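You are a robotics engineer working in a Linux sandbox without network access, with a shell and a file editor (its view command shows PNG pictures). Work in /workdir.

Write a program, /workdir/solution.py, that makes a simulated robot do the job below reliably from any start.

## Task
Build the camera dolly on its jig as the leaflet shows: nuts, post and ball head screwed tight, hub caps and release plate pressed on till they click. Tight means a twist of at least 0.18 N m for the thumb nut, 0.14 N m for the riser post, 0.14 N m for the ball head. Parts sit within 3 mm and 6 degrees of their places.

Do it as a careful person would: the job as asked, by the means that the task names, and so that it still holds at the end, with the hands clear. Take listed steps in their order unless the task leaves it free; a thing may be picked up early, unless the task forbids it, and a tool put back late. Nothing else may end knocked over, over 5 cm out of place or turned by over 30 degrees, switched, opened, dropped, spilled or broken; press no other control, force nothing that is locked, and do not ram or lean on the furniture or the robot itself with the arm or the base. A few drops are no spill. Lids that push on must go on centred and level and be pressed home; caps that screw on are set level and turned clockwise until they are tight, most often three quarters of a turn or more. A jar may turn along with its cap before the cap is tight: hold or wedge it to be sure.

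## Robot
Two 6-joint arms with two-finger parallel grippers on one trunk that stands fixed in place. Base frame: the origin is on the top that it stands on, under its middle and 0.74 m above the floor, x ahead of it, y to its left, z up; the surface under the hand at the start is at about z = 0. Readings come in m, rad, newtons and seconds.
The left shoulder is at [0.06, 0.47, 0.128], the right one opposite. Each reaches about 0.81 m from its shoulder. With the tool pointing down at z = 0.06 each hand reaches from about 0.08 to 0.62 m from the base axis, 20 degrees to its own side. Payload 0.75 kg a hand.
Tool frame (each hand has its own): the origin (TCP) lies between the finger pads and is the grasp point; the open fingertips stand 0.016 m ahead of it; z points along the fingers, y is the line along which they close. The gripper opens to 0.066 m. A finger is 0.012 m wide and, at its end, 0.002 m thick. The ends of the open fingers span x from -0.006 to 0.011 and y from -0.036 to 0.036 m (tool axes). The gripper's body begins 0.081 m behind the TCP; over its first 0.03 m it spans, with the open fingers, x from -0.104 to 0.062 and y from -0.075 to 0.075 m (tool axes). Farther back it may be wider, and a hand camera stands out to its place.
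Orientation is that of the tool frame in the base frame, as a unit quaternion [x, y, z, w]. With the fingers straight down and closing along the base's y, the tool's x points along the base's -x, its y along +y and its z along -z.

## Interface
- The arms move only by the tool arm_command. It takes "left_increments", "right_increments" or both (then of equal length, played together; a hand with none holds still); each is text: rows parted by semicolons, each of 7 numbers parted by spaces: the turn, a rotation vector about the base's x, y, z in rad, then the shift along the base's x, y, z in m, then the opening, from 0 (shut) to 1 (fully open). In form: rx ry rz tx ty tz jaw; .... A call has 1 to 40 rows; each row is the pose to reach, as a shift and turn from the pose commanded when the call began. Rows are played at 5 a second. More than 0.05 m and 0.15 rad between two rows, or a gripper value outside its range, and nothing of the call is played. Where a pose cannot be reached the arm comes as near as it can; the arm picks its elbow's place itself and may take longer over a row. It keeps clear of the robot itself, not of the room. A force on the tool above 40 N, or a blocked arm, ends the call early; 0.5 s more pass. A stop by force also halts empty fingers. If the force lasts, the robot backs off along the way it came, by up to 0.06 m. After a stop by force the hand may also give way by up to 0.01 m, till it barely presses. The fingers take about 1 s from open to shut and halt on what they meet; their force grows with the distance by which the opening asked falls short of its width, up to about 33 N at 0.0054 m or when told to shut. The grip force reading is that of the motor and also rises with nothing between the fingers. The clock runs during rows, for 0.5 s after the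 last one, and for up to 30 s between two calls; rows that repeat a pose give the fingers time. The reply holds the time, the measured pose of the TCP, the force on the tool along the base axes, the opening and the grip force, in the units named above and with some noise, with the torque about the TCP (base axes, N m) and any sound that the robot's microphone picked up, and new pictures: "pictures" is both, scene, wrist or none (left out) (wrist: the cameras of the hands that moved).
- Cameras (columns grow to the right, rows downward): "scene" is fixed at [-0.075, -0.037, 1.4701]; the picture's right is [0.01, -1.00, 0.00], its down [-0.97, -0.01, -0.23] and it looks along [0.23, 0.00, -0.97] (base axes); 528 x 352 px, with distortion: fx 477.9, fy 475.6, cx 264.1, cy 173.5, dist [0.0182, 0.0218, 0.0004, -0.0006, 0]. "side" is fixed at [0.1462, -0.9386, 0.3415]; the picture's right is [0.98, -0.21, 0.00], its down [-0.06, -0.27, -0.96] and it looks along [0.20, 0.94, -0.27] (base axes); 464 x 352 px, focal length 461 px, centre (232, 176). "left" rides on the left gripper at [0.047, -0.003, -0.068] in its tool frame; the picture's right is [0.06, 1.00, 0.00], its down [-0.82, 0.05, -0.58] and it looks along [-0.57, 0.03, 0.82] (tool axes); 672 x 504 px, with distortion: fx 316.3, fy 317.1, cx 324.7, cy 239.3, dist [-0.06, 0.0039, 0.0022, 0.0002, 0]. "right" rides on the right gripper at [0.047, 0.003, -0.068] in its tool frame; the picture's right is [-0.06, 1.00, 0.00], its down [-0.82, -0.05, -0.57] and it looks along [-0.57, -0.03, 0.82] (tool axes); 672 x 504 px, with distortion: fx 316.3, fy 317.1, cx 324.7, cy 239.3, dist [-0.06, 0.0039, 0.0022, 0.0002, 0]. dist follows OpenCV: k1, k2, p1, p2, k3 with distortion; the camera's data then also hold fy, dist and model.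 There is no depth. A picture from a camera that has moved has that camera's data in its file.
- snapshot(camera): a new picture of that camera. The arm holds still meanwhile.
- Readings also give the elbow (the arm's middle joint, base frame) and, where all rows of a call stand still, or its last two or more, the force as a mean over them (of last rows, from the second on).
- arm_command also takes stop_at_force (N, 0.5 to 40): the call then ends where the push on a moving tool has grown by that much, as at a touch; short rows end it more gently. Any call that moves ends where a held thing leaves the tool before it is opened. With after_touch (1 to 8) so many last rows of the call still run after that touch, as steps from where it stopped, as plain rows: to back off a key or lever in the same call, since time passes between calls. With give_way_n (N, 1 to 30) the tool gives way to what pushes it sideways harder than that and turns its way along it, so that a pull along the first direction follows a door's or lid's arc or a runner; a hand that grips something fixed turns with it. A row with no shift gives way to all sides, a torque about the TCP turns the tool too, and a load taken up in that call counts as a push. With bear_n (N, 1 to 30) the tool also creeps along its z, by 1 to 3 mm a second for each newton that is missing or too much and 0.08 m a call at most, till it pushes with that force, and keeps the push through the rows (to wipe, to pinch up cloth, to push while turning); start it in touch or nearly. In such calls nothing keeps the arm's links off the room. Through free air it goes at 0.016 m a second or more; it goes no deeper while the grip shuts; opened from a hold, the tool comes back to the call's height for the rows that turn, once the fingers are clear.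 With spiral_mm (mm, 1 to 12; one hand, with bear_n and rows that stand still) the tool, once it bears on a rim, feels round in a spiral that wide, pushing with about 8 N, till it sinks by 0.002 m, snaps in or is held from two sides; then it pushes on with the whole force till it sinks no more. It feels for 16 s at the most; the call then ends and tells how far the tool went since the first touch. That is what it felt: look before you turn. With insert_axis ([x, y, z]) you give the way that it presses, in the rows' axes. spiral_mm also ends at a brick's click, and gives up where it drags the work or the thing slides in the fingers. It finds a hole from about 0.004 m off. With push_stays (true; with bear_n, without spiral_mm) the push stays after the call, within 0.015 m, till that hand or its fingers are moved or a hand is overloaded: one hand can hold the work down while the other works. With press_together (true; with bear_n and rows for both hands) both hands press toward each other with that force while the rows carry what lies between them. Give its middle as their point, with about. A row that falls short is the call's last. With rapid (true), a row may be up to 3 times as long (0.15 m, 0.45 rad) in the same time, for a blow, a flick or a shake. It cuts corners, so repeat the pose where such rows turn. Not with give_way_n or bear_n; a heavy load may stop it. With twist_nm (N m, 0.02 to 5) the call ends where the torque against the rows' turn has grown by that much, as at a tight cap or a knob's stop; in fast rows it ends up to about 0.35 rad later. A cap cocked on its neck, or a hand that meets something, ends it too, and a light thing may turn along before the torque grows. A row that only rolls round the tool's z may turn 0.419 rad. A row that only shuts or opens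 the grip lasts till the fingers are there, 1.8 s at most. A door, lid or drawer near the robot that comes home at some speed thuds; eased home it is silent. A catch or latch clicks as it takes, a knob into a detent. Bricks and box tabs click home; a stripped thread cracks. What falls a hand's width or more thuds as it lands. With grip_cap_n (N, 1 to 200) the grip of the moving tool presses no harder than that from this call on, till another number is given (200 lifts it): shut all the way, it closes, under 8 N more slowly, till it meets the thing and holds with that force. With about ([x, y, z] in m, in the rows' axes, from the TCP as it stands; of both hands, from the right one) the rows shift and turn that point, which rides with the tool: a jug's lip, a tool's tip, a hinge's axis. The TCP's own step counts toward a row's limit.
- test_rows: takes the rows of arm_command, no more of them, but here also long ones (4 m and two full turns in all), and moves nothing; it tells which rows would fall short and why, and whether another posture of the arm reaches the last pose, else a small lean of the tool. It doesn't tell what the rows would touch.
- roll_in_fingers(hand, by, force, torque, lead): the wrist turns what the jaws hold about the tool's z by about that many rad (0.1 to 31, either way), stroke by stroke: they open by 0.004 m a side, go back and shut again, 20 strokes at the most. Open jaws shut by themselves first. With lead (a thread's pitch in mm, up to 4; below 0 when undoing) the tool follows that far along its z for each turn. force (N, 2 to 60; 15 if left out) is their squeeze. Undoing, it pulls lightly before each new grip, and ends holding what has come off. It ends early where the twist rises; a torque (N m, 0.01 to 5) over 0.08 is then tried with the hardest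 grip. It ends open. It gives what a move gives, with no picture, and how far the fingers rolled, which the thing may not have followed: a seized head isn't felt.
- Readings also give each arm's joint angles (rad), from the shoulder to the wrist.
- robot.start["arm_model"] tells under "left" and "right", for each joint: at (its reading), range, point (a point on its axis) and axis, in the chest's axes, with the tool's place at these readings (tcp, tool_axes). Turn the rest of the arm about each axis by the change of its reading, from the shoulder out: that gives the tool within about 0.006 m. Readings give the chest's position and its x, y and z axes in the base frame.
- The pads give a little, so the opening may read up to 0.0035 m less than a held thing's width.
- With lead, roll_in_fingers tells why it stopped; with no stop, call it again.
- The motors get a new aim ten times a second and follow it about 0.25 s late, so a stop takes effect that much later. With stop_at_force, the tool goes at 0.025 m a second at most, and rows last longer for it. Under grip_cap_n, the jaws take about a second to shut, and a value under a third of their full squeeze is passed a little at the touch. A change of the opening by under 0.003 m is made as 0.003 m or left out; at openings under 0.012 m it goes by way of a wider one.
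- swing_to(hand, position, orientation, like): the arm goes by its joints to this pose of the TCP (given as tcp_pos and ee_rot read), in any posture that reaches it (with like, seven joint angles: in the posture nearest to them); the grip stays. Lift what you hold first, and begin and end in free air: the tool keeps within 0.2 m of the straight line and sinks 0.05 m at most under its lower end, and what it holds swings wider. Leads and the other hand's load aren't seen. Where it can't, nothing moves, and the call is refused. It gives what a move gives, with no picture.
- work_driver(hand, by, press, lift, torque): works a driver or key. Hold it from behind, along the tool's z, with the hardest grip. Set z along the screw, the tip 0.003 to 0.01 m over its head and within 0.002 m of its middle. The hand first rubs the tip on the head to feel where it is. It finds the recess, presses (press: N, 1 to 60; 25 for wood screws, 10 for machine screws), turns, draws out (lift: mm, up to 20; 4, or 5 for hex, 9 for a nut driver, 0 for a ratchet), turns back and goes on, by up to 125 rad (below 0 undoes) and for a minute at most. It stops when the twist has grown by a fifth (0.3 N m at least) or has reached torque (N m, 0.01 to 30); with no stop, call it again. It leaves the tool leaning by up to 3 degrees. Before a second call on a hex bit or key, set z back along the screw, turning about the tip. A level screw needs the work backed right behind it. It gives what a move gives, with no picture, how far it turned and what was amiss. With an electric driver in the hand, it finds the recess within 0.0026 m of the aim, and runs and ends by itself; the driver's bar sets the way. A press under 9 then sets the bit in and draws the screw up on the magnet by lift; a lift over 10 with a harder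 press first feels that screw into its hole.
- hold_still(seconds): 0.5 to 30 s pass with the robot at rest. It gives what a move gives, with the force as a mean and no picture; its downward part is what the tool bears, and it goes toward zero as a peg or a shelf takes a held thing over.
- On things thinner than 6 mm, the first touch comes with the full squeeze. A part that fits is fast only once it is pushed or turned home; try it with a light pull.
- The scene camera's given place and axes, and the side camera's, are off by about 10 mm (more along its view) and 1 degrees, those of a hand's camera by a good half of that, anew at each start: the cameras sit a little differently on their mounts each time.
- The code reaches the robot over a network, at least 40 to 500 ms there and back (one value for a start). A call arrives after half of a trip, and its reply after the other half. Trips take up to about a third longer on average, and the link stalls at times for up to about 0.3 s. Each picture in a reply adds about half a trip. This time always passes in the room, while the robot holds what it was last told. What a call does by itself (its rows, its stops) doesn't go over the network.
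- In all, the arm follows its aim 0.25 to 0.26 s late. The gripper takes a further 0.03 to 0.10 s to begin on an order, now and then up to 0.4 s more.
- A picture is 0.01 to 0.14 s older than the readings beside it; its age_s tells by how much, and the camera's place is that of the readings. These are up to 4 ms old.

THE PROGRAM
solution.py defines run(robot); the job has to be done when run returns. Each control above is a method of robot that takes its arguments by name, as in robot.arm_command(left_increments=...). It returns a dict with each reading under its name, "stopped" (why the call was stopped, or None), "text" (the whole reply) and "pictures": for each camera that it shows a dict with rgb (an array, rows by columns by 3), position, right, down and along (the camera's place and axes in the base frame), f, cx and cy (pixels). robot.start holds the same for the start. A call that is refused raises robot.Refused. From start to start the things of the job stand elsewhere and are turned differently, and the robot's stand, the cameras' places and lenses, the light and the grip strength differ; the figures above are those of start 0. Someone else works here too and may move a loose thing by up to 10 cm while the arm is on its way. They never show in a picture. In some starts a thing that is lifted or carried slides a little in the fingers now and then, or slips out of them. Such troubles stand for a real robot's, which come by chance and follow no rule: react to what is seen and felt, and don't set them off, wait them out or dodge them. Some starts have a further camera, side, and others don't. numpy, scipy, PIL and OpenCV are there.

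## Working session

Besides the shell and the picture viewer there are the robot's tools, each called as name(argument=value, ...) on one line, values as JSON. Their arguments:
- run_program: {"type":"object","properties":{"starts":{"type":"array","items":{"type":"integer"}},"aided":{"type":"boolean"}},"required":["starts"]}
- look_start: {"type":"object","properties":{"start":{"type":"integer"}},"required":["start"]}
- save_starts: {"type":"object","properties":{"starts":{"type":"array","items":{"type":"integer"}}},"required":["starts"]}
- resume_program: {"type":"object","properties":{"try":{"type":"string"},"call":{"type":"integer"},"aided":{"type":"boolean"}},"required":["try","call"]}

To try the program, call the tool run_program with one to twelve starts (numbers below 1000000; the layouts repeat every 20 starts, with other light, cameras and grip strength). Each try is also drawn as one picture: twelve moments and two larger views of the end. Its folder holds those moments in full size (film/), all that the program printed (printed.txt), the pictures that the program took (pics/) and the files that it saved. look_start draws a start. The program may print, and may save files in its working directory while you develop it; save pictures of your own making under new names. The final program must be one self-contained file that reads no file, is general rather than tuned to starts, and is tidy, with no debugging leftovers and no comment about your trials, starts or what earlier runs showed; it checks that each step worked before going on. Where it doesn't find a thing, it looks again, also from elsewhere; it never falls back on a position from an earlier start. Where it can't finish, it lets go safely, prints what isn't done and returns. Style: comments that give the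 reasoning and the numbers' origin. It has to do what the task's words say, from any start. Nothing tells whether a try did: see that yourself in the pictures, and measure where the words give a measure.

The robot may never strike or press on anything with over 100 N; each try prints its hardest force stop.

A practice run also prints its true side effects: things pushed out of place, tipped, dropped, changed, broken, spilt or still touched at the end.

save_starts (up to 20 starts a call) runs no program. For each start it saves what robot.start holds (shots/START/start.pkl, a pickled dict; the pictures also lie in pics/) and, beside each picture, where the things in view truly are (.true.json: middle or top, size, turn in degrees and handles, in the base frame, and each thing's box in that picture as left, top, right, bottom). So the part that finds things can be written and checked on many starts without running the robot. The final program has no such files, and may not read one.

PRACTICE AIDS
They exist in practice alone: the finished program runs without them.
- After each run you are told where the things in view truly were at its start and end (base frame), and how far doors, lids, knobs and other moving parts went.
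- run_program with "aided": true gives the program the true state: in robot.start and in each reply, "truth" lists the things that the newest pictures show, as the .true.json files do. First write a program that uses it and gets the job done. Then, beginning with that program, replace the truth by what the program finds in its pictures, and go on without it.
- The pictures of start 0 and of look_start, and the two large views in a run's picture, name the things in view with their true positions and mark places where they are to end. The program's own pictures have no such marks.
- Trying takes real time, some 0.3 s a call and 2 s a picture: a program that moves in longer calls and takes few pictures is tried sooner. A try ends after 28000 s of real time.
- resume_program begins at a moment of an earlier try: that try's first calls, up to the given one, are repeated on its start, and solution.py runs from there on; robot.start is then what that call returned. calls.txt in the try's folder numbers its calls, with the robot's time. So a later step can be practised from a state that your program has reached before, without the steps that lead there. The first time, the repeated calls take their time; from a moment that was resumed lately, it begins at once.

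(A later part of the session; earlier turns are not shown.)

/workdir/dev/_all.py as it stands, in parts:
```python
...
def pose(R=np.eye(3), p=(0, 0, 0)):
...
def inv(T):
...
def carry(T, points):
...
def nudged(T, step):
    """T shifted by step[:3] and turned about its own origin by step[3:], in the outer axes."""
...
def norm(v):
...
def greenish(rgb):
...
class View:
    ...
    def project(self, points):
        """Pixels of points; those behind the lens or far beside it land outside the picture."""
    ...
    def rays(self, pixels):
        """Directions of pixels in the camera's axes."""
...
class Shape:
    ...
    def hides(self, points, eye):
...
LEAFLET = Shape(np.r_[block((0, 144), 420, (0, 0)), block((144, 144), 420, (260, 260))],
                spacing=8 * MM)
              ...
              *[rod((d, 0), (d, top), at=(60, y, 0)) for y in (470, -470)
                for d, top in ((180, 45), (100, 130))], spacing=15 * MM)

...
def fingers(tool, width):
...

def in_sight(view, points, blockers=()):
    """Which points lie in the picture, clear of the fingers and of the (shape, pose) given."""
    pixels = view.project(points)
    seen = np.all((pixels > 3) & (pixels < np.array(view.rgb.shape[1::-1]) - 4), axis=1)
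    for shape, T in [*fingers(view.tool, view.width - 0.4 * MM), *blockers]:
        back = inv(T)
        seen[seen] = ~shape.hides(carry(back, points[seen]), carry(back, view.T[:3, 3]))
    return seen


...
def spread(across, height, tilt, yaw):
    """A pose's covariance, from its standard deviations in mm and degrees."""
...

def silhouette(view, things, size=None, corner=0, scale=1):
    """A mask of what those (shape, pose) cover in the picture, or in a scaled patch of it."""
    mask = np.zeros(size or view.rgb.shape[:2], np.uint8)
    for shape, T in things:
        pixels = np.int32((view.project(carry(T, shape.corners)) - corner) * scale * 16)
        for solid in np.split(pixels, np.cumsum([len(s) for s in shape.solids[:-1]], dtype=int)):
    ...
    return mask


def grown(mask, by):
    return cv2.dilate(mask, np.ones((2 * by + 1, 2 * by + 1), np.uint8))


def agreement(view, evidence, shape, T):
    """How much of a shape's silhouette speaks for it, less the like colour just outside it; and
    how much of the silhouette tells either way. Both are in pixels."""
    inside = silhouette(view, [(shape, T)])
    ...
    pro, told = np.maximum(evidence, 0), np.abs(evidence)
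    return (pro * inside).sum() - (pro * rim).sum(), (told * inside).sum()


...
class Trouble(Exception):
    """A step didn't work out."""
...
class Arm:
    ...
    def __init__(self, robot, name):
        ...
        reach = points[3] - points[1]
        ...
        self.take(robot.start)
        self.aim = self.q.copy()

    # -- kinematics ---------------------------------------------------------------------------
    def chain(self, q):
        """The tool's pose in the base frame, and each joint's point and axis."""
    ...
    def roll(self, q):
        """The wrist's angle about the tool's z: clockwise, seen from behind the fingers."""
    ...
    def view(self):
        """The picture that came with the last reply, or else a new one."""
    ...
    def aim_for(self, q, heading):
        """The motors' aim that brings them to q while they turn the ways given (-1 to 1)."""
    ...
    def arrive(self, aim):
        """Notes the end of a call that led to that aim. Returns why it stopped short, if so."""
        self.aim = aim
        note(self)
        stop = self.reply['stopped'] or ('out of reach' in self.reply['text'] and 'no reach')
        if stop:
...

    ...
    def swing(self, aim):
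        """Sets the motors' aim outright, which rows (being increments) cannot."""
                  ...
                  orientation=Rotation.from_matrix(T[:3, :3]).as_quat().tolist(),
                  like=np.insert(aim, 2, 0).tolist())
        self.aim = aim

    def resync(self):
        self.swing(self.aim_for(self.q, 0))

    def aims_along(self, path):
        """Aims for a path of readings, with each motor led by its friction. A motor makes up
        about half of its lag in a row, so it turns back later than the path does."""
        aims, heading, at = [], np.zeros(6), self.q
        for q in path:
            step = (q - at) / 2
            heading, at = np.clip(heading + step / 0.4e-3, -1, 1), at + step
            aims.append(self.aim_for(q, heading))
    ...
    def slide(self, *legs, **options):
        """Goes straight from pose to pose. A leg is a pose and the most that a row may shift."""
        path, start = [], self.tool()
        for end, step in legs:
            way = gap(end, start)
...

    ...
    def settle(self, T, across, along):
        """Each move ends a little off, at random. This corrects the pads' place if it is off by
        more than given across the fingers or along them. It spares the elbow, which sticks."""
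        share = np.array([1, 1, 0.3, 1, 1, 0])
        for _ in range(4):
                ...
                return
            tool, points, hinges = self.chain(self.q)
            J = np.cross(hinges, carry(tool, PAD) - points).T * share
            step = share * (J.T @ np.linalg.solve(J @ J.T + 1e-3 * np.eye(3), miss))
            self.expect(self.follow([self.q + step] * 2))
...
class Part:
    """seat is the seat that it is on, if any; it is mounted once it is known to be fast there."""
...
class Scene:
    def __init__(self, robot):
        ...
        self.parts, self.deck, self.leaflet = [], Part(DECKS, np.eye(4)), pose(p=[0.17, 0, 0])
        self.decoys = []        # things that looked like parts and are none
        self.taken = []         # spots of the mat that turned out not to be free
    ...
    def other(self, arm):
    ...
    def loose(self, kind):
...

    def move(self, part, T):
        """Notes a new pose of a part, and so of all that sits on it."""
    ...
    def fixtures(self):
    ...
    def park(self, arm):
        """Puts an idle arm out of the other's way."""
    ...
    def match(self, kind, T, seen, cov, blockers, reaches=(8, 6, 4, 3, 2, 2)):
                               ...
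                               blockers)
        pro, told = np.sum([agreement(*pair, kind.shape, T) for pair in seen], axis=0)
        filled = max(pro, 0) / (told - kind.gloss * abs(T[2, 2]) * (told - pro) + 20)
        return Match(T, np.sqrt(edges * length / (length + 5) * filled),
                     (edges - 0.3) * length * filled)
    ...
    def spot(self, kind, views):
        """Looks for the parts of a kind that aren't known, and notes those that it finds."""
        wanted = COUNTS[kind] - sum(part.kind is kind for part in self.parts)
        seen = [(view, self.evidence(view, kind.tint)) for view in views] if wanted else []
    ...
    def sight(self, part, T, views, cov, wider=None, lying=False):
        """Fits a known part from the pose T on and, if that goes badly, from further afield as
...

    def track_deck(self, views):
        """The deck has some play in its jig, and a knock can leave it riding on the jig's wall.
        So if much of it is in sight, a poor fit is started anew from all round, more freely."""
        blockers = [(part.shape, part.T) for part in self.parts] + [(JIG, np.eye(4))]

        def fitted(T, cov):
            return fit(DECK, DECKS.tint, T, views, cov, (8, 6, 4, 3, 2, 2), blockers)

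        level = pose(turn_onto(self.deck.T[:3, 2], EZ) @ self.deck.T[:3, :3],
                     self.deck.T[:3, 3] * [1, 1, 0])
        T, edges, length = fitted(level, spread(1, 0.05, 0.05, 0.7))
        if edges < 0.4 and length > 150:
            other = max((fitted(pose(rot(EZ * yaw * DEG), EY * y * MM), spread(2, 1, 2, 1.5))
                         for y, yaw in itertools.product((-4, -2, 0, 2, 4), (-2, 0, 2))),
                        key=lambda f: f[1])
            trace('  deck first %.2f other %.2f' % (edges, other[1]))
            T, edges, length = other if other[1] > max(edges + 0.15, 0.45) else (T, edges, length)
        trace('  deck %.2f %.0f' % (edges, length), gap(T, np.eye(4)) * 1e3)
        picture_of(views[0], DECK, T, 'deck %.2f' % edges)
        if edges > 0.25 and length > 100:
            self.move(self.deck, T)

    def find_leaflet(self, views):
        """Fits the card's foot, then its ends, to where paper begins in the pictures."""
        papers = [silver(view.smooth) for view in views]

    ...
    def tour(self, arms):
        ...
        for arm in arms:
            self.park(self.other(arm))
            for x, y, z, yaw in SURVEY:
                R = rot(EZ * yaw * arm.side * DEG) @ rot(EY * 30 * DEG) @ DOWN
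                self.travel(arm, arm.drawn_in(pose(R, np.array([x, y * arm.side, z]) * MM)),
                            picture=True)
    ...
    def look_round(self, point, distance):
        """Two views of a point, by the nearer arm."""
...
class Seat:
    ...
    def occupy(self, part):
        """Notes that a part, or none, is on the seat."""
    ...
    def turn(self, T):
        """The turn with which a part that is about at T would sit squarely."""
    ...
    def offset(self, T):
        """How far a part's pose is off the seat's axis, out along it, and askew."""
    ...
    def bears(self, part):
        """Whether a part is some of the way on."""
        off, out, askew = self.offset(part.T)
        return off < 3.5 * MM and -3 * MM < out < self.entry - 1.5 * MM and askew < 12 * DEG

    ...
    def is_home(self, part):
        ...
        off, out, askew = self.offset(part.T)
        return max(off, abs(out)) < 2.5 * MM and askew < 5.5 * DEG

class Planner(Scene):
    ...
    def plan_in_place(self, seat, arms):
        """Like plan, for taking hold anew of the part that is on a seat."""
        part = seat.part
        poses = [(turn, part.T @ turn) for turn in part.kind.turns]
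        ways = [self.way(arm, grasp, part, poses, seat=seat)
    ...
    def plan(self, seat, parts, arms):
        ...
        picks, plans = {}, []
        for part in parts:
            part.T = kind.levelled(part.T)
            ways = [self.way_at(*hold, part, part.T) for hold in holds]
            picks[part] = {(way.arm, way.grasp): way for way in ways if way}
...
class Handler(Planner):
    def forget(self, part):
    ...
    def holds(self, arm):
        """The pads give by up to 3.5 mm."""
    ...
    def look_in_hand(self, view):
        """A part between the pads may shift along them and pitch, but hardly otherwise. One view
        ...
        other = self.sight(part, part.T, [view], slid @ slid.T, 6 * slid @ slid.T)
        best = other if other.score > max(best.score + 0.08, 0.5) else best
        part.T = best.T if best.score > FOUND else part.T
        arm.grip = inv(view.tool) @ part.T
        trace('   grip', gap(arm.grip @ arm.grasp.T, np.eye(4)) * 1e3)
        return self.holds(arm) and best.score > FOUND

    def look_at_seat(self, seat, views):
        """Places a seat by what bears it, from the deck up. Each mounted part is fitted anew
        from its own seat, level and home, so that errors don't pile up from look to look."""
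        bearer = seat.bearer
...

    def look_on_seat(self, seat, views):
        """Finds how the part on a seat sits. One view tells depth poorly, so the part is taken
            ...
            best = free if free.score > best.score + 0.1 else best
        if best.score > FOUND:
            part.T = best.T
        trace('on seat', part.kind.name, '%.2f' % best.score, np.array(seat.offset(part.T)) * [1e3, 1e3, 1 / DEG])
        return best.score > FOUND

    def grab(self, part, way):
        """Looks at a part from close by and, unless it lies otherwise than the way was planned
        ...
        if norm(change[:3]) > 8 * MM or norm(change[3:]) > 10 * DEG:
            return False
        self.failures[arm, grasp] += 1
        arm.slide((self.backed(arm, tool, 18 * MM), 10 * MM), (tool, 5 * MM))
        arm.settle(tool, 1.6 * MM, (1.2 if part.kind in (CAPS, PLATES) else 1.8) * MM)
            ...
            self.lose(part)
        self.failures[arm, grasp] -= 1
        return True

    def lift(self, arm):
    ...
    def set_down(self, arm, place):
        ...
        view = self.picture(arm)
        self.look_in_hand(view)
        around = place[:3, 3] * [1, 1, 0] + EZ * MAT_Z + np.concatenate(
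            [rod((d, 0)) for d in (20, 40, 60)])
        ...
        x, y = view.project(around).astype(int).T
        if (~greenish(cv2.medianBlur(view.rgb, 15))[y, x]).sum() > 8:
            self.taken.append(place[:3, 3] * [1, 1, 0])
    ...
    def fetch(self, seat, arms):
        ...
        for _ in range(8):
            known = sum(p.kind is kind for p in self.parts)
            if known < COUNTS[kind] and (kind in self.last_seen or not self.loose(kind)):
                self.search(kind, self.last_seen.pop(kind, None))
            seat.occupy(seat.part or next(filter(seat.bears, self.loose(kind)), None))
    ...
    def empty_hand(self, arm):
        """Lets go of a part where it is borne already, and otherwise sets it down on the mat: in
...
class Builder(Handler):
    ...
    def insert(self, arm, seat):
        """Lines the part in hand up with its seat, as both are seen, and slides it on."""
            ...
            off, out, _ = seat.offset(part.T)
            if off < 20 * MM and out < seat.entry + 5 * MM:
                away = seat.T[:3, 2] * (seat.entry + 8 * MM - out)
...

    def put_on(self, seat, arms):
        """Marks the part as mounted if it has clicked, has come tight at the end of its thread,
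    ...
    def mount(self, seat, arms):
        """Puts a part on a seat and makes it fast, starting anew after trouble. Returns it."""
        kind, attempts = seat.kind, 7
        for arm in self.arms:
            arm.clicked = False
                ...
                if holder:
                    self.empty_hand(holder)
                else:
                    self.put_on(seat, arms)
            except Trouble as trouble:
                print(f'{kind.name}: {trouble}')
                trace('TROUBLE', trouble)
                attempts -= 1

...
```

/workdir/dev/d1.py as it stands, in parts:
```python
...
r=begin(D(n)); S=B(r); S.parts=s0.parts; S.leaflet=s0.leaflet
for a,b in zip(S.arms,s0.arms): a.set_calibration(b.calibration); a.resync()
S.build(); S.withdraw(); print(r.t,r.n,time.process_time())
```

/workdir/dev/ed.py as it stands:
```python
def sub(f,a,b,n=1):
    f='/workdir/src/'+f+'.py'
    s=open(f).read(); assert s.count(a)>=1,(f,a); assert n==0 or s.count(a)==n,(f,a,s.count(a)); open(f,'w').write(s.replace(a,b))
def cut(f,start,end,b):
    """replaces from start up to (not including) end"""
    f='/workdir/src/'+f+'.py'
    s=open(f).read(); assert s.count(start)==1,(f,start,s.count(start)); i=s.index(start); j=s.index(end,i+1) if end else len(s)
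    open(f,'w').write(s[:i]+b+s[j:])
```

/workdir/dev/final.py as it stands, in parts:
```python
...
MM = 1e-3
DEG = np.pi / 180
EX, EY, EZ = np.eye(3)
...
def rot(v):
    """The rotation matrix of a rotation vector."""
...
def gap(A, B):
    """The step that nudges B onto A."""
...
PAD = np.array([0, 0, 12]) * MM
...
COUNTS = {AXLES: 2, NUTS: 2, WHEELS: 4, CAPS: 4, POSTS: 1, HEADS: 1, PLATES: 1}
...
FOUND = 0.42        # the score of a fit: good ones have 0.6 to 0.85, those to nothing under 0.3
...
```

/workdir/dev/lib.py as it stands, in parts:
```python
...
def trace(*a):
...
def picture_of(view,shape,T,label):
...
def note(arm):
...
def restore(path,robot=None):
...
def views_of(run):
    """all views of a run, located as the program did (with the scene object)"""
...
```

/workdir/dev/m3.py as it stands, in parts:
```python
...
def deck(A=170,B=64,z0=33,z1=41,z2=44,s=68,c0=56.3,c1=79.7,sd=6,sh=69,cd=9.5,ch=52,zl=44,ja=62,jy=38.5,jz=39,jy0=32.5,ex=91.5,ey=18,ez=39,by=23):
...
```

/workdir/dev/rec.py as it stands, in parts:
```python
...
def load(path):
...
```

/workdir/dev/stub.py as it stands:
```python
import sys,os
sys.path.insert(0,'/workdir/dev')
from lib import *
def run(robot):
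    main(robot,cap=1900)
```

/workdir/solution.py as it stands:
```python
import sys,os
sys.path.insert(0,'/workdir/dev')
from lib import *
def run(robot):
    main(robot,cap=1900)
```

```bash
cd /workdir/dev; cat > e21.py <<'EOF'
from ed import *
# 1: aim drift
sub('e_arm',"""        self.aim = self.q.copy()
""","""        self.aim, self.increments = self.q.copy(), 0    # and the calls since it was set outright
""")
sub('e_arm',"""        self.aim = aim
        note(self)
""","""        self.aim, self.increments = aim, self.increments + 1
        note(self)
""")
sub('e_arm',"""                  like=np.insert(aim, 2, 0).tolist())
        self.aim = aim

    def resync(self):
        self.swing(self.aim_for(self.q, 0))
""","""                  like=np.insert(aim, 2, 0).tolist())
        self.aim, self.increments = aim, 0

    def resync(self):
        self.swing(self.aim_for(self.q, 0))

    def true_up(self):
        \"\"\"Each call's increments are carried out about half a millimetre off, and that adds up.
        So fine moves start from an aim that was set outright not long before.\"\"\"
        if self.increments > 2:
            with contextlib.suppress(Trouble):
                self.swing(self.aim)
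""")
sub('e_arm',"""        path, start = [], self.tool()
        for end, step in legs:""","""        self.true_up()
        path, start = [], self.tool()
        for end, step in legs:""")
sub('e_arm',"""        \"\"\"Each move ends a little off, at random. This corrects the pads' place if it is off by
        more than given across the fingers or along them. It spares the elbow, which sticks.\"\"\"
""","""        \"\"\"Corrects the pads' place if it is off by more than given across the fingers or along
        them. This spares the elbow, which sticks.\"\"\"
""")
sub('e_arm',"""                return
            tool, points, hinges = self.chain(self.q)
""","""                return
            self.true_up()
            miss = carry(T, PAD) - carry(self.tool(), PAD)
            tool, points, hinges = self.chain(self.q)
""")
# 2: silhouettes
cut('d_fit','def silhouette(','def grown(','''def outline(view, corners):
    """The pixels round what the picture shows of a convex solid that may reach far beyond it,
    or behind the lens: it is cut off at the lens and round the field of view."""
    P = carry(inv(view.T), corners)
    a, b = P[P[:, 2] > MM], P[P[:, 2] <= MM, None]
    P = np.r_[a, (a + (b - a) * (a[:, 2:] - MM) / (a - b)[..., 2:]).reshape(-1, 3)]
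    ring = cv2.intersectConvexConvex(cv2.convexHull(np.float32(P[:, :2] / P[:, 2:])),
                                     FIELD_OF_VIEW)[1] if len(P) > 2 else None
    if ring is None:
        return None
    ring = np.linspace(ring, np.roll(ring, -1, 0), 5, False, axis=1).reshape(-1, 2)
    return view.project(carry(view.T, np.c_[ring, np.ones(len(ring))]))


def silhouette(view, things, size=None, corner=0, scale=1):
    """A mask of what those (shape, pose) cover in the picture, or in a scaled patch of it."""
    mask = np.zeros(size or view.rgb.shape[:2], np.uint8)
    for shape, T in things:
        for solid in shape.solids:
            corners = carry(T, solid)
            ring = view.project(corners)
            if np.all((ring > 0) & (ring < view.rgb.shape[1::-1])):
                ring = cv2.convexHull(np.float32(ring))
            else:
                ring = outline(view, corners)
            if ring is not None:
                cv2.fillPoly(mask, [np.int32((ring - corner) * scale * 16)], 1, shift=4)
    return mask


''')
sub('d_fit',"""def in_sight(""","""FIELD_OF_VIEW = np.float32([[1, 1], [-1, 1], [-1, -1], [1, -1]]) * np.float32([1.45, 1.15])


def in_sight(""")
sub('d_fit','''    """How much of a shape's silhouette speaks for it, less the like colour just outside it; and
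    how much of the silhouette tells either way. Both are in pixels."""''','''    """How much of a shape's silhouette speaks for it, less the like colour just outside it; how
    much of it tells either way; and its whole area. All are in pixels."""''')
sub('d_fit',"(told * inside).sum()\n","(told * inside).sum(), inside.sum()\n")
sub('g_scene',"""        pro, told = np.sum([agreement(*pair, kind.shape, T) for pair in seen], axis=0)
        filled = max(pro, 0) / (told - kind.gloss * abs(T[2, 2]) * (told - pro) + 20)
""","""        pro, told, area = np.sum([agreement(*pair, kind.shape, T) for pair in seen], axis=0)
        blank = max(0.15 * area - told, 0)      # before things of like colour, the edges decide
        filled = ((max(pro, 0) + 0.4 * blank)
                  / (told - kind.gloss * abs(T[2, 2]) * (told - pro) + blank + 20))
""")
# 3: the robot's own feet
sub('c_shape',"((180, 45), (100, 130))","((180, 45), (170, 165))")
sub('i_build',"""        self.park(self.other(arm))
        arm.jaw = min(grasp.width + 2 * way.slack, OPEN)
""","""        self.park(self.other(arm))
        self.failures[arm, grasp] += 1      # until it has turned out otherwise
        arm.jaw = min(grasp.width + 2 * way.slack, OPEN)
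""")
sub('i_build',"""            return False
        self.failures[arm, grasp] += 1
""","""            self.failures[arm, grasp] -= 1
            return False
""")
# 4: the deck
cut('g_scene','    def track_deck(','    def find_leaflet(','''    def track_deck(self, views):
        """The deck has about a millimetre of play in its jig, but a knock can leave it riding on
        the jig's wall. That is believed only if several views show it clearly."""
        blockers = [(part.shape, part.T) for part in self.parts] + [(JIG, np.eye(4))]

        def fitted(T, cov):
            return fit(DECK, DECKS.tint, T, views, cov, (8, 6, 4, 3, 2, 2), blockers)

        play, was = np.r_[1.2 * MM, 1.2 * MM, 0, 0, 0, 1.5 * DEG], gap(self.deck.T, np.eye(4))
        T, edges, length = fitted(nudged(np.eye(4), np.clip(was, -play, play)),
                                  spread(1, 0.05, 0.05, 0.7))
        others = [(fitted(self.deck.T, spread(1, 0.5, 1, 0.7)), 0.05)] if self.riding else []
        if edges < 0.4 and length > 150 and len(views) > 1:
            others += [(fitted(pose(rot(EZ * yaw * DEG), EY * y * MM), spread(2, 1, 2, 1.5)), 0.15)
                       for y, yaw in itertools.product((-4, -2, 0, 2, 4), (-2, 0, 2))]
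        others = [f for f, margin in others if f[1] > max(edges, 0.3) + margin]
        trace('  deck first %.2f others' % edges, [round(f[1], 2) for f in others])
        T, edges, length = max(others, key=lambda f: f[1], default=(T, edges, length))
        trace('  deck %.2f %.0f' % (edges, length), gap(T, np.eye(4)) * 1e3)
        picture_of(views[0], DECK, T, 'deck %.2f' % edges)
        if edges > 0.25 and length > 100:
            self.move(self.deck, T)
            self.riding = bool(others)

''')
sub('g_scene',"""        self.decoys = []  ""","""        self.riding = False     # whether the deck is out of its place in the jig
        self.decoys = []  """)
sub('h_plan',"""        \"\"\"Whether a part is some of the way on.\"\"\"
        off, out, askew = self.offset(part.T)
        return off < 3.5 * MM and -3 * MM < out <""","""        \"\"\"Whether a part is some of the way on. None can be too far on, however it looks.\"\"\"
        off, out, askew = self.offset(part.T)
        return off < 3.5 * MM and -8 * MM < out <""")
sub('h_plan',"""        return max(off, abs(out)) < 2.5 * MM and askew < 5.5 * DEG""","""        return self.bears(part) and max(off, out) < 2.5 * MM and askew < 5.5 * DEG""")
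# 5
sub('i_build',"if off < 20 * MM and out < seat.entry + 5 * MM:","if off < 20 * MM and -8 * MM < out < seat.entry + 5 * MM:")
EOF
python3 e21.py; grep -n "agreement(" ../src/*.py *.py | head; cat q1.py | head -30; cat p1.py
```

```text
../src/d_fit.py:151:def agreement(view, evidence, shape, T):
../src/g_scene.py:140:        pro, told, area = np.sum([agreement(*pair, kind.shape, T) for pair in seen], axis=0)
_all.py:555:def agreement(view, evidence, shape, T):
_all.py:1176:        pro, told = np.sum([agreement(*pair, kind.shape, T) for pair in seen], axis=0)
e21.py:85:sub('g_scene',"""        pro, told = np.sum([agreement(*pair, kind.shape, T) for pair in seen], axis=0)
e21.py:87:""","""        pro, told, area = np.sum([agreement(*pair, kind.shape, T) for pair in seen], axis=0)
final.py:555:def agreement(view, evidence, shape, T):
final.py:1172:        pro, told = np.sum([agreement(*pair, kind.shape, T) for pair in seen], axis=0)
from p1 import *
def scene(n):
    """the scene as surveyed in the latest run on that layout"""
    run=[r for r in sorted(glob.glob('/workdir/runs/0[12]*_start*')) if int(r.split('start')[1])%20==n%20 and os.path.exists(r+'/c00.ck') or r.endswith('start%d'%n) and glob.glob(r+'/c*.ck')][-1]
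    return restore(sorted(glob.glob(run+'/c*.ck'))[0])
from lib import *
import sys,json,os
def survey(run,count=14):
    log=load(run+'/log.pkl'); s=Scene(Fake(log[0][3])); views=[]
    for n,name,kw,o,dt,tm in log:
        if o is None or len(views)>=count: continue
        for a in s.arms: a.take(o)
        for a in s.arms:
            if a.fresh is not None: views.append(s.picture(a))
    for v in views[2:]:
        if not v.on_grid: v.arm.locate(v,True)
    return s,views
def truth(n):
    T={}
    for f in glob.glob(f'/workdir/shots/{n%20}/pics/*.true.json'):
        J=json.load(open(f)); J=J['things'] if isinstance(J,dict) else J
        for t in J: T[(t['name'],tuple(t['centre']))]=t
    org=[np.array(k[1])*[1,1,0] for k in T if 'deck' in k[0]][0]
    return [dict(t,centre=np.array(t['centre'])-org) for t in T.values()]
if __name__=='__main__':
  ims=[]
  for run in sys.argv[1:]:
    n=int(run.split('start')[1]); s,views=survey('../runs/'+run); t0=time.process_time(); s.find_leaflet(views); tr=truth(n); s.track_deck(views[2:]); s.spot_in_cradles(views[2:]); print(len(s.parts),gap(s.deck.T,np.eye(4))*1e3,end=' ')
    print('start',n,'leaflet',s.leaflet[:2,3]*1e3,'%.0f'%(rotvec(s.leaflet[:3,:3])[2]/DEG),'offgrid',[i for i,v in enumerate(views) if not v.on_grid])
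    for kind in (NUTS,PLATES,AXLES,HEADS,POSTS):
        found=s.spot(kind,views[2:]); line=[]
        for sc,p in sorted(found,key=lambda f:-f[0]):
            t=min([t for t in tr if kind.name in t['name']],key=lambda t:norm(t['centre']-p.middle)); e=(p.middle-t['centre'])*1e3
            if p in s.parts:
                tilt=angle(p.T[:3,2],EZ)/DEG
                line.append('%.2f(%.0f,%.0f,%.0f|%.0f/%d)'%(sc,*e,tilt,t['tilt']) if kind not in (WHEELS,CAPS) else '%.2f(%.1f%s)'%(sc,norm(e),'' if kind is WHEELS or p.T[1,2]*p.T[1,3]>0 else ' FLIP'))
                if kind not in (WHEELS,CAPS):
                    v=min((v for v in views[2:] if in_sight(v,p.middle[None])[0]),key=lambda v:norm(v.T[:3,3]-p.middle)); ims.append(overlay(v,[(p.shape,p.T)],p.middle,p.shape.radius*1.25,180,label=n))
            elif norm(e)>15 and sc>0.3: line.append('x%.2f[%.0f,%.0f]'%(sc,*p.middle[:2]*1e3))
        print('  ',kind.name[-4:],'' if len(s.loose(kind))==COUNTS[kind] else 'MISSING',*line[:4],end='')
    print('   cpu %.0f'%(time.process_time()-t0))
  save('a',sheet(ims,7))
```

```bash
cd /workdir/dev; cat > e22.py <<'EOF'
from ed import *
# 6: a part on its seat
sub('h_plan','''        """Like plan, for taking hold anew of the part that is on a seat."""
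        part = seat.part
''','''        """Like plan, for taking hold anew of the part that is on a seat (and so on its axis)."""
        part = seat.part
        part.T = seat.out(np.clip(seat.offset(part.T)[1], 0, seat.entry)) @ seat.turn(part.T)
''')
sub('i_build',"""                for part in parts:
                    self.forget(part)
""","""                for part in [] if seat.part else parts:
                    self.forget(part)
""")
sub('i_build','''    def put_on(self, seat, arms):''','''    def review(self, seat):
        """Looks afresh at a seat, and at whether a part that has gone missing is on it."""
        kind, views = seat.kind, self.look_round(seat.out(seat.entry / 2)[:3, 3], 0.16)
        if not views:
            return
        if seat.part:
            if self.look_on_seat(seat, views) and not seat.bears(seat.part):
                seat.occupy(None)
        elif self.missing(kind):
            part = Part(kind, seat.out(seat.stop))
            self.parts.append(part)
            seat.occupy(part)
            if not (self.look_on_seat(seat, views, 0.55) and seat.bears(part)):
                self.parts.remove(part)
                seat.occupy(None)
        else:
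            self.look_at_seat(seat, views)

    def put_on(self, seat, arms):''')
sub('i_build',"def look_on_seat(self, seat, views):","def look_on_seat(self, seat, views, least=FOUND):")
sub('i_build',"""        if best.score > FOUND:
            part.T = best.T
        trace('on seat'""","""        if best.score > least:
            part.T = best.T
        trace('on seat'""")
sub('i_build',"""        return best.score > FOUND

    def grab(""","""        return best.score > least

    def grab(""")
sub('g_scene','''    def move(self, part, T):''','''    def missing(self, kind):
        return COUNTS[kind] - sum(part.kind is kind for part in self.parts)

    def move(self, part, T):''')
sub('g_scene',"wanted = COUNTS[kind] - sum(part.kind is kind for part in self.parts)","wanted = self.missing(kind)")
sub('i_build',"""            known = sum(p.kind is kind for p in self.parts)
            if known < COUNTS[kind] and (kind in self.last_seen or not self.loose(kind)):
""","""            if self.missing(kind) and (kind in self.last_seen or not self.loose(kind)):
""")
sub('i_build',"""        kind, attempts = seat.kind, 7
""","""        kind, attempts, doubt = seat.kind, 7, False
""")
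sub('i_build',"""                    self.empty_hand(holder)
                else:
""","""                    self.empty_hand(holder)
                elif doubt:
                    doubt = False
                    self.review(seat)
                else:
                    doubt = True
""")
# 7: a part that has swung round in the fingers
sub('i_build','''        best = other if other.score > max(best.score + 0.08, 0.5) else best
        part.T = best.T if best.score > FOUND else part.T
''','''        best = other if other.score > max(best.score + 0.08, 0.5) else best
        if best.score < 0.5 and self.holds(arm):
            swings = [view.tool @ pose(R, PAD - R @ PAD) @ arm.grip for R in
                      (rot(EY * a * s * DEG) for a in (15, 30, 45, 60, 75, 90) for s in (1, -1))]
            other = max((self.sight(part, T, [view], 4 * slid @ slid.T) for T in swings),
                        key=lambda f: f.score)
            best = other if other.score > max(best.score + 0.12, 0.55) else best
        part.T = best.T if best.score > FOUND else part.T
''')
sub('i_build','''        return self.holds(arm) and best.score > FOUND
''','''        if abs(gap(arm.grip @ arm.grasp.T, np.eye(4))[3:] @ arm.grasp.T[:3, 1]) > 12 * DEG:
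            self.rename_hold(arm)
        return self.holds(arm) and best.score > FOUND

    def rename_hold(self, arm):
        """Notes the grasp that is most like the way in which a part has swung in the fingers."""
        kind, was = arm.held.kind, arm.grasp
        grip, arm.grasp = min(
            ((arm.grip @ turn, grasp) for turn in kind.turns for grasp in kind.grasps
             if abs(grasp.width - was.width) < MM),
            key=lambda hold: norm(gap(hold[0] @ hold[1].T, np.eye(4)) * [10, 10, 10, 1, 1, 1]))
        arm.grip, arm.held.T = grip, arm.tool() @ grip
        raise Trouble(f'the {kind.name} has swung round in the fingers')
''')
sub('i_build',"""        self.look_in_hand(view)
        around =""","""        made_out = self.look_in_hand(view)
        around =""")
sub('i_build',"if (~greenish(cv2.medianBlur(view.rgb, 15))[y, x]).sum() > 8:","if made_out and (~greenish(cv2.medianBlur(view.rgb, 15))[y, x]).sum() > 8:")
EOF
python3 e22.py; python3 mk.py; grep -h "grip \[" ../runs/020_*/trace.txt | awk '{print}' | sed 's/.*grip//' | tr -d '[]' | awk '{p=($5<0?-$5:$5); r=($4<0?-$4:$4); if(p>100||r>100) print}' | head -30
```

```text
undefined set() unused {'run'} unread attrs set()
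2269 lines
   -0.23   -0.26    2.43   35.27 -153.23   27.12
    4.57    0.26    2.30    2.39 -169.62    9.58
    8.02    0.82   11.58  -30.62 -600.53   27.98
   -0.75    1.07    1.76   37.44 -168.68  -26.19
   -0.82    1.16    1.55   38.18 -173.16  -32.90
   -0.83    1.17    1.43   38.91 -173.25  -36.12
   -0.84    1.49    1.55   38.64 -155.05  -40.12
    2.00    0.19    0.71  -18.11 -120.15    2.30
   -2.48    0.45    5.34   -5.40 -436.73  -44.86
    1.16    0.20   -0.45  -14.56 -116.40  -10.01
    4.48    0.42   -1.21   48.42 -114.61   22.62
    5.51   -0.23   -0.91  -26.64 -195.48   -5.68
  -0.72  -0.12  -0.67 -14.73 103.01  -3.12
  -0.72  -0.12  -0.67 -14.73 103.01  -3.12
  -0.72  -0.12  -0.67 -14.73 103.01  -3.12
  -0.72  -0.12  -0.67 -14.73 103.01  -3.12
  -0.72  -0.12  -0.67 -14.73 103.01  -3.12
  -0.72  -0.12  -0.67 -14.73 103.01  -3.12
  -0.72  -0.12  -0.67 -14.73 103.01  -3.12
  -0.72  -0.12  -0.67 -14.73 103.01  -3.12
  -0.72  -0.12  -0.67 -14.73 103.01  -3.12
  -1.37   0.21   1.29   4.40 150.26  -7.73
    5.18   -0.92   -0.77  -16.05 -283.97  -53.82
    0.22   -0.19    0.39   -2.00 -114.37   13.13
    0.13    0.00    0.53   -0.91 -126.64    4.09
    0.19    0.03    0.50    0.09 -126.01   -3.35
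    0.19   -0.17    0.37   -1.01 -140.01    8.29
    0.35   -0.39    0.08   -0.06 -160.01    2.05
    0.50   -0.66   -0.02    1.17 -173.56   -1.83
  -1.06   0.05   0.58 -16.24 108.37  -3.25
```

```bash
cd /workdir/runs; for p in "600.53" "436.73" "283.97" "195.48"; do f=$(grep -l -- "$p" 020_*/trace.txt); echo "== $f"; grep -B4 -A9 -- "$p" $f | grep -v "view\|twin" | cut -c1-150; done
```

```text
== 020_start1/trace.txt
[389 934]   track hub cap 0.62 0.62 [ 0.26 -0.21 -0.10 -7.93 -6.98 -0.04] tilt 85.4
[389 934]   track hub cap 0.61 0.72 [   4.52   -3.40  -14.97 -402.40 -348.91  -45.36] tilt 55.6
[389 934]    grip [   8.02    0.82   11.58  -30.62 -600.53   27.98]
[390 938]   down [ 1.89 -2.88 -0.86 -2.13  8.31  0.02] [-3.30  3.40  2.00]
[392 942]   track hub cap 0.46 0.62 [  10.96  -13.32    0.02 2321.48 2116.50   -2.22] tilt 90.0
[392 942] plan hub cap 0 4.3 left pick 1.6 slack 5.0 tilt 21 [-109.81  273.49   19.16] None
[394 954]   track hub cap 0.55 0.56 [   1.48    0.13   -0.01    0.49    0.29 -117.51] tilt 90.0
[395 956]    settle [ 0.83 -0.67 -0.60]
== 020_start1/trace.txt
[700 1831]   track riser post 0.41 0.41 [-0.64  0.12 -0.86  3.64 29.36 -3.61] tilt 0.5
[700 1831]   track riser post 0.57 0.63 [  13.28   -7.35   -3.32 -207.71 -342.94   33.38] tilt 25.0
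[700 1831]    grip [  -2.48    0.45    5.34   -5.40 -436.73  -44.86]
[701 1835]   down [  0.73  -2.82  -0.41  -2.31   2.49 -10.69] [ 1.20 -0.50  3.00]
[703 1839]   track riser post 0.18 0.37 [ -6.35   1.00   0.04  24.50  25.41 152.38] tilt 2.0
[703 1839] TROUBLE the riser post is not where it was
[705 1845]   deck 0.00 0 [ 0.03 -0.80  0.00 -0.00  0.00 -0.99]
== 020_start17/trace.txt
[450 1202]   track hub cap 0.45 0.45 [  0.50  -0.20   0.36   0.16 -75.29   6.44] tilt 94.5
[450 1202]   track hub cap 0.54 0.66 [  -0.66   -0.43    3.22   28.51 -284.06   47.90] tilt 106.5
[450 1202]    grip [   5.18   -0.92   -0.77  -16.05 -283.97  -53.82]
[451 1205]   down [ -0.07  -1.25   8.50 -20.85   1.93   2.64] [ 5.80 -5.40 14.90]
[453 1208]   track hub cap 0.40 0.51 [ -1.38  -2.72   0.19  14.59  48.46 -10.30] tilt 87.2
[453 1208] plan hub cap 0 3.1 right pick 0.4 slack 5.0 tilt 12 [-43.37 112.36  19.72] None
[456 1223]   track hub cap 0.60 0.61 [ -15.19    0.55   -0.19   42.74 3093.44    0.52] tilt 90.0
[456 1223] plan hub cap 0 3.6 right pick 1.0 slack 5.0 tilt 15 [-42.57 112.69  19.14] None
== 020_start11/trace.txt
020_start2/trace.txt
020_start11/trace.txt-[329 797]   track wheel 0.48 0.48 [ 0.13  0.03 -0.34  2.13  0.84  4.46] tilt 89.9
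020_start11/trace.txt-[329 797]   track wheel 0.47 0.85 [ 0.37 -0.46 -1.12 78.86 78.87 22.78] tilt 85.6
020_start11/trace.txt:[329 797]    grip [   5.51   -0.23   -0.91  -26.64 -195.48   -5.68]
020_start11/trace.txt-[329 797]   deck 0.77 189 [  0.18   0.37   0.00  -0.04  -0.09 -19.71]
020_start11/trace.txt-[329 797]   track axle 0.63 0.63 [-0.62  0.45  0.01  0.01  0.09 -0.34] tilt 0.0
020_start11/trace.txt-[331 802]   pushed to 27.8 [-2.74 -0.95 30.72] 1.5 [ -5.60 -20.40   0.80]
020_start11/trace.txt-[332 806]   stirred to 26.2 [-1.43 -0.69 25.97] 3.0 [ 3.80 14.90  0.90]
020_start11/trace.txt-[333 807]   pushed to 19.5 [-1.86 -0.84 25.28] 3.2 [ -7.70 -25.80   5.30]
020_start11/trace.txt-[334 811]   stirred to 20.8 [-2.64 -1.09 24.28] 3.4 [1.30 5.10 3.00]
020_start11/trace.txt-[335 815]   stirred to 19.8 [-2.67 -1.27 23.44] 3.7 [ -2.40 -12.10  -4.00]
020_start11/trace.txt-[335 815] TROUBLE the wheel does not go on
--
020_start2/trace.txt-[188 474]    w 27.2 [ 0.79 -1.62 -0.41] [-2.40  4.30  0.10] -0.01
020_start2/trace.txt-[190 477]   stroke -2.95 to -0.60 twist 0.02 spun 37.2 False [-8.90 16.10  0.30] w 26.8 out 0.1
020_start2/trace.txt-[192 481]    stop stopped in row 10 (left hand): the torque grew by the amount asked; the commanded pose is now the measured one
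020_start2/trace.txt-[193 482]   stroke -0.59 to 0.61 twist -0.01 spun 38.4 True [-5.00 11.60 -0.40] w 26.4 out 0.8
020_start2/trace.txt:[195 484]    tighten 0.660 lag 0.017 twist 0.16
020_start2/trace.txt-[196 484]    tighten 0.726 lag 0.021 twist 0.26
020_start2/trace.txt-[197 485]    tighten 0.794 lag 0.023 twist 0.28
020_start2/trace.txt-[198 486]    tighten 0.862 lag 0.025 twist 0.34
020_start2/trace.txt-[200 490] == checkpoint c04 call 200
020_start2/trace.txt-[200 490] plan wheel 0 0.9 left pick 0.2 slack 5.0 tilt 15 [  4.96 150.25  36.78] None
020_start2/trace.txt-[201 493]   track wheel 0.84 0.84 [ 0.00  0.14  0.25  2.84  6.99 -0.44] tilt 89.9
```

```bash
cd /workdir/dev; cat > e23.py <<'EOF'
from ed import *
cut('i_build','        if abs(gap(arm.grip @ arm.grasp.T','    def look_at_seat(','''        if norm(gap(arm.grip @ arm.grasp.T, np.eye(4))[3:]) > 20 * DEG:
            self.rename_hold(arm)
        return self.holds(arm) and best.score > FOUND

    def rename_hold(self, arm):
        """Notes the grasp that is most like the hold on a part that has swung in the fingers."""
        kind = arm.held.kind
        grip, grasp = min(
            ((arm.grip @ turn, grasp) for turn in kind.turns for grasp in kind.grasps
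             if abs(grasp.width - arm.grasp.width) < MM),
            key=lambda hold: norm(gap(hold[0] @ hold[1].T, np.eye(4)) * [10, 10, 10, 1, 1, 1]))
        if grasp is not arm.grasp:
            arm.grip, arm.grasp, arm.held.T = grip, grasp, arm.tool() @ grip
            raise Trouble(f'the {kind.name} has swung round in the fingers')

''')
EOF
python3 e23.py; python3 mk.py; sed -i 's/a.set_calibration(b.calibration); a.resync()/a.set_calibration(b.calibration); a.resync()/' d1.py; (time python3 d1.py 3) 2>&1 | tail -5 & python3 p1.py 020_start0 020_start5 2>&1 | tail; wait
```

```text
undefined set() unused {'run'} unread attrs set()
2270 lines
893.7999999999982 499 15.602617426

real	0m16.063s
user	0m15.425s
sys	0m0.230s
8 [-0.17 -0.05  0.03  0.67  0.40  1.60] start 0 leaflet [201.73 -32.95] 3 offgrid []
    nut  0.84(-0,-0,0|48/48) 0.77(0,0,-0|0/0) x0.54[-46,481] x0.54[-46,482]   late  0.73(-1,0,0|0/0)   axle  0.81(-0,0,-0|0/0) 0.75(-0,-0,-0|0/0)   head  0.72(-0,0,-0|78/78)   post  0.72(0,0,-1|90/90)   cpu 28
8 [-0.15 -0.29  0.01  0.95  0.29  1.96] start 5 leaflet [189.57  44.97] -2 offgrid []
    nut  0.82(-0,-0,0|22/23) 0.73(0,0,-0|0/0) x0.53[-46,481] x0.52[-4,481]   late  0.82(-0,0,0|0/0) x0.39[-78,472]   axle  0.70(0,0,-0|0/0) 0.68(0,0,-0|0/0)   head  0.67(0,-0,-0|83/83)   post  0.69(1,1,-1|90/90) x0.47[-282,-306]   cpu 47
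```

```bash
cd /workdir/dev; cat > t21.py <<'EOF'
from lib import *
s,V=views_of('020_start0')
s0=restore('/workdir/runs/020_start0/c00.ck'); worst=[]
rows,cols=np.mgrid[4:504:12,4:672:12]; px=np.c_[cols.ravel(),rows.ravel()]
t=0
for n,v in V.items():
    for name,things in (('leaf',[(LEAFLET,s0.leaflet)]),('robot',v.robot),('fing',fingers(v.tool,v.width)),('jig',s0.fixtures())):
        t0=time.process_time(); m=silhouette(v,things)[rows,cols].ravel()>0; t+=time.process_time()-t0
        far=carry(v.T,v.rays(px)*3); h=np.zeros(len(px),bool)
        for sh,T in things: h|=sh.hides(carry(inv(T),far),carry(inv(T),v.T[:3,3]))
        worst.append(((m!=h).mean(),n,name,h.mean()))
print(sorted(worst,key=lambda w:-w[0])[:6],t/len(V),len(V))
EOF
python3 t21.py
```

```text
[(np.float64(0.008078231292517007), 283, 'fing', np.float64(0.5884353741496599)), (np.float64(0.008078231292517007), 299, 'fing', np.float64(0.5659013605442177)), (np.float64(0.008078231292517007), 315, 'fing', np.float64(0.5880102040816326)), (np.float64(0.007653061224489796), 266, 'fing', np.float64(0.5659013605442177)), (np.float64(0.007227891156462585), 'left', 'leaf', np.float64(0.2729591836734694)), (np.float64(0.007227891156462585), 279, 'fing', np.float64(0.530187074829932))] 0.005642320263157813 76
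```

```bash
cd /workdir/dev; cat > t22.py <<'EOF'
from rec import load
import glob,collections
R=collections.defaultdict(list)
for r in sorted(glob.glob('/workdir/runs/0*_start*/log.pkl')):
    k=r.split('/')[-2]
    if int(k[:3])<12: continue
    if len(R[k[:3]])>=3 and k[:3]!='020': R[k[:3]].append(None); continue
    L=[x for x in load(r) if x[3]]
    R[k[:3]].append((k[9:],round(L[-1][3]['t']-L[0][3]['t']),round(L[-1][5]-L[0][5]),round(L[0][5])%100000))
for k,v in R.items(): print(k,len(v),[x for x in v if x])
EOF
python3 t22.py; cp stub.py /workdir/solution.py; rm -rf ../src_021; cp -r ../src ../src_021
```

```text
012 8 [('0', 156, 450, 55468), ('1', 169, 498, 55433), ('10', 158, 446, 55464)]
013 1 [('0', 98, 298, 56057)]
014 1 [('0', 222, 695, 56415)]
015 3 [('0', 470, 2159, 58512), ('18', 513, 2794, 58512), ('6', 475, 2455, 58512)]
016 12 [('0', 501, 2571, 63170), ('1', 502, 1915, 63194), ('10', 503, 2605, 63228)]
017 6 [('0', 286, 1287, 72293), ('14', 333, 1523, 72256), ('17', 265, 1212, 72256)]
018 6 [('0', 640, 3165, 74235), ('14', 966, 4109, 74236), ('17', 632, 3196, 74236)]
019 12 [('0', 403, 1721, 79130), ('1', 341, 1573, 79094), ('10', 418, 2067, 79122)]
020 12 [('0', 831, 4036, 85208), ('1', 1906, 9220, 85177), ('10', 829, 3781, 85236), ('11', 976, 4204, 85206), ('14', 1088, 5271, 85240), ('15', 1141, 5557, 85208), ('17', 1378, 7227, 85179), ('18', 1036, 5183, 85239), ('2', 782, 3359, 85237), ('3', 1049, 5002, 85179), ('5', 997, 4997, 85177), ('7', 1069, 5214, 85208)]
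```

```bash
cd /workdir/dev; sed -i 's/cap=1900/cap=1800/' stub.py; cp stub.py /workdir/solution.py; cat /workdir/solution.py
```

```text
import sys,os
sys.path.insert(0,'/workdir/dev')
from lib import *
def run(robot):
    main(robot,cap=1800)
```

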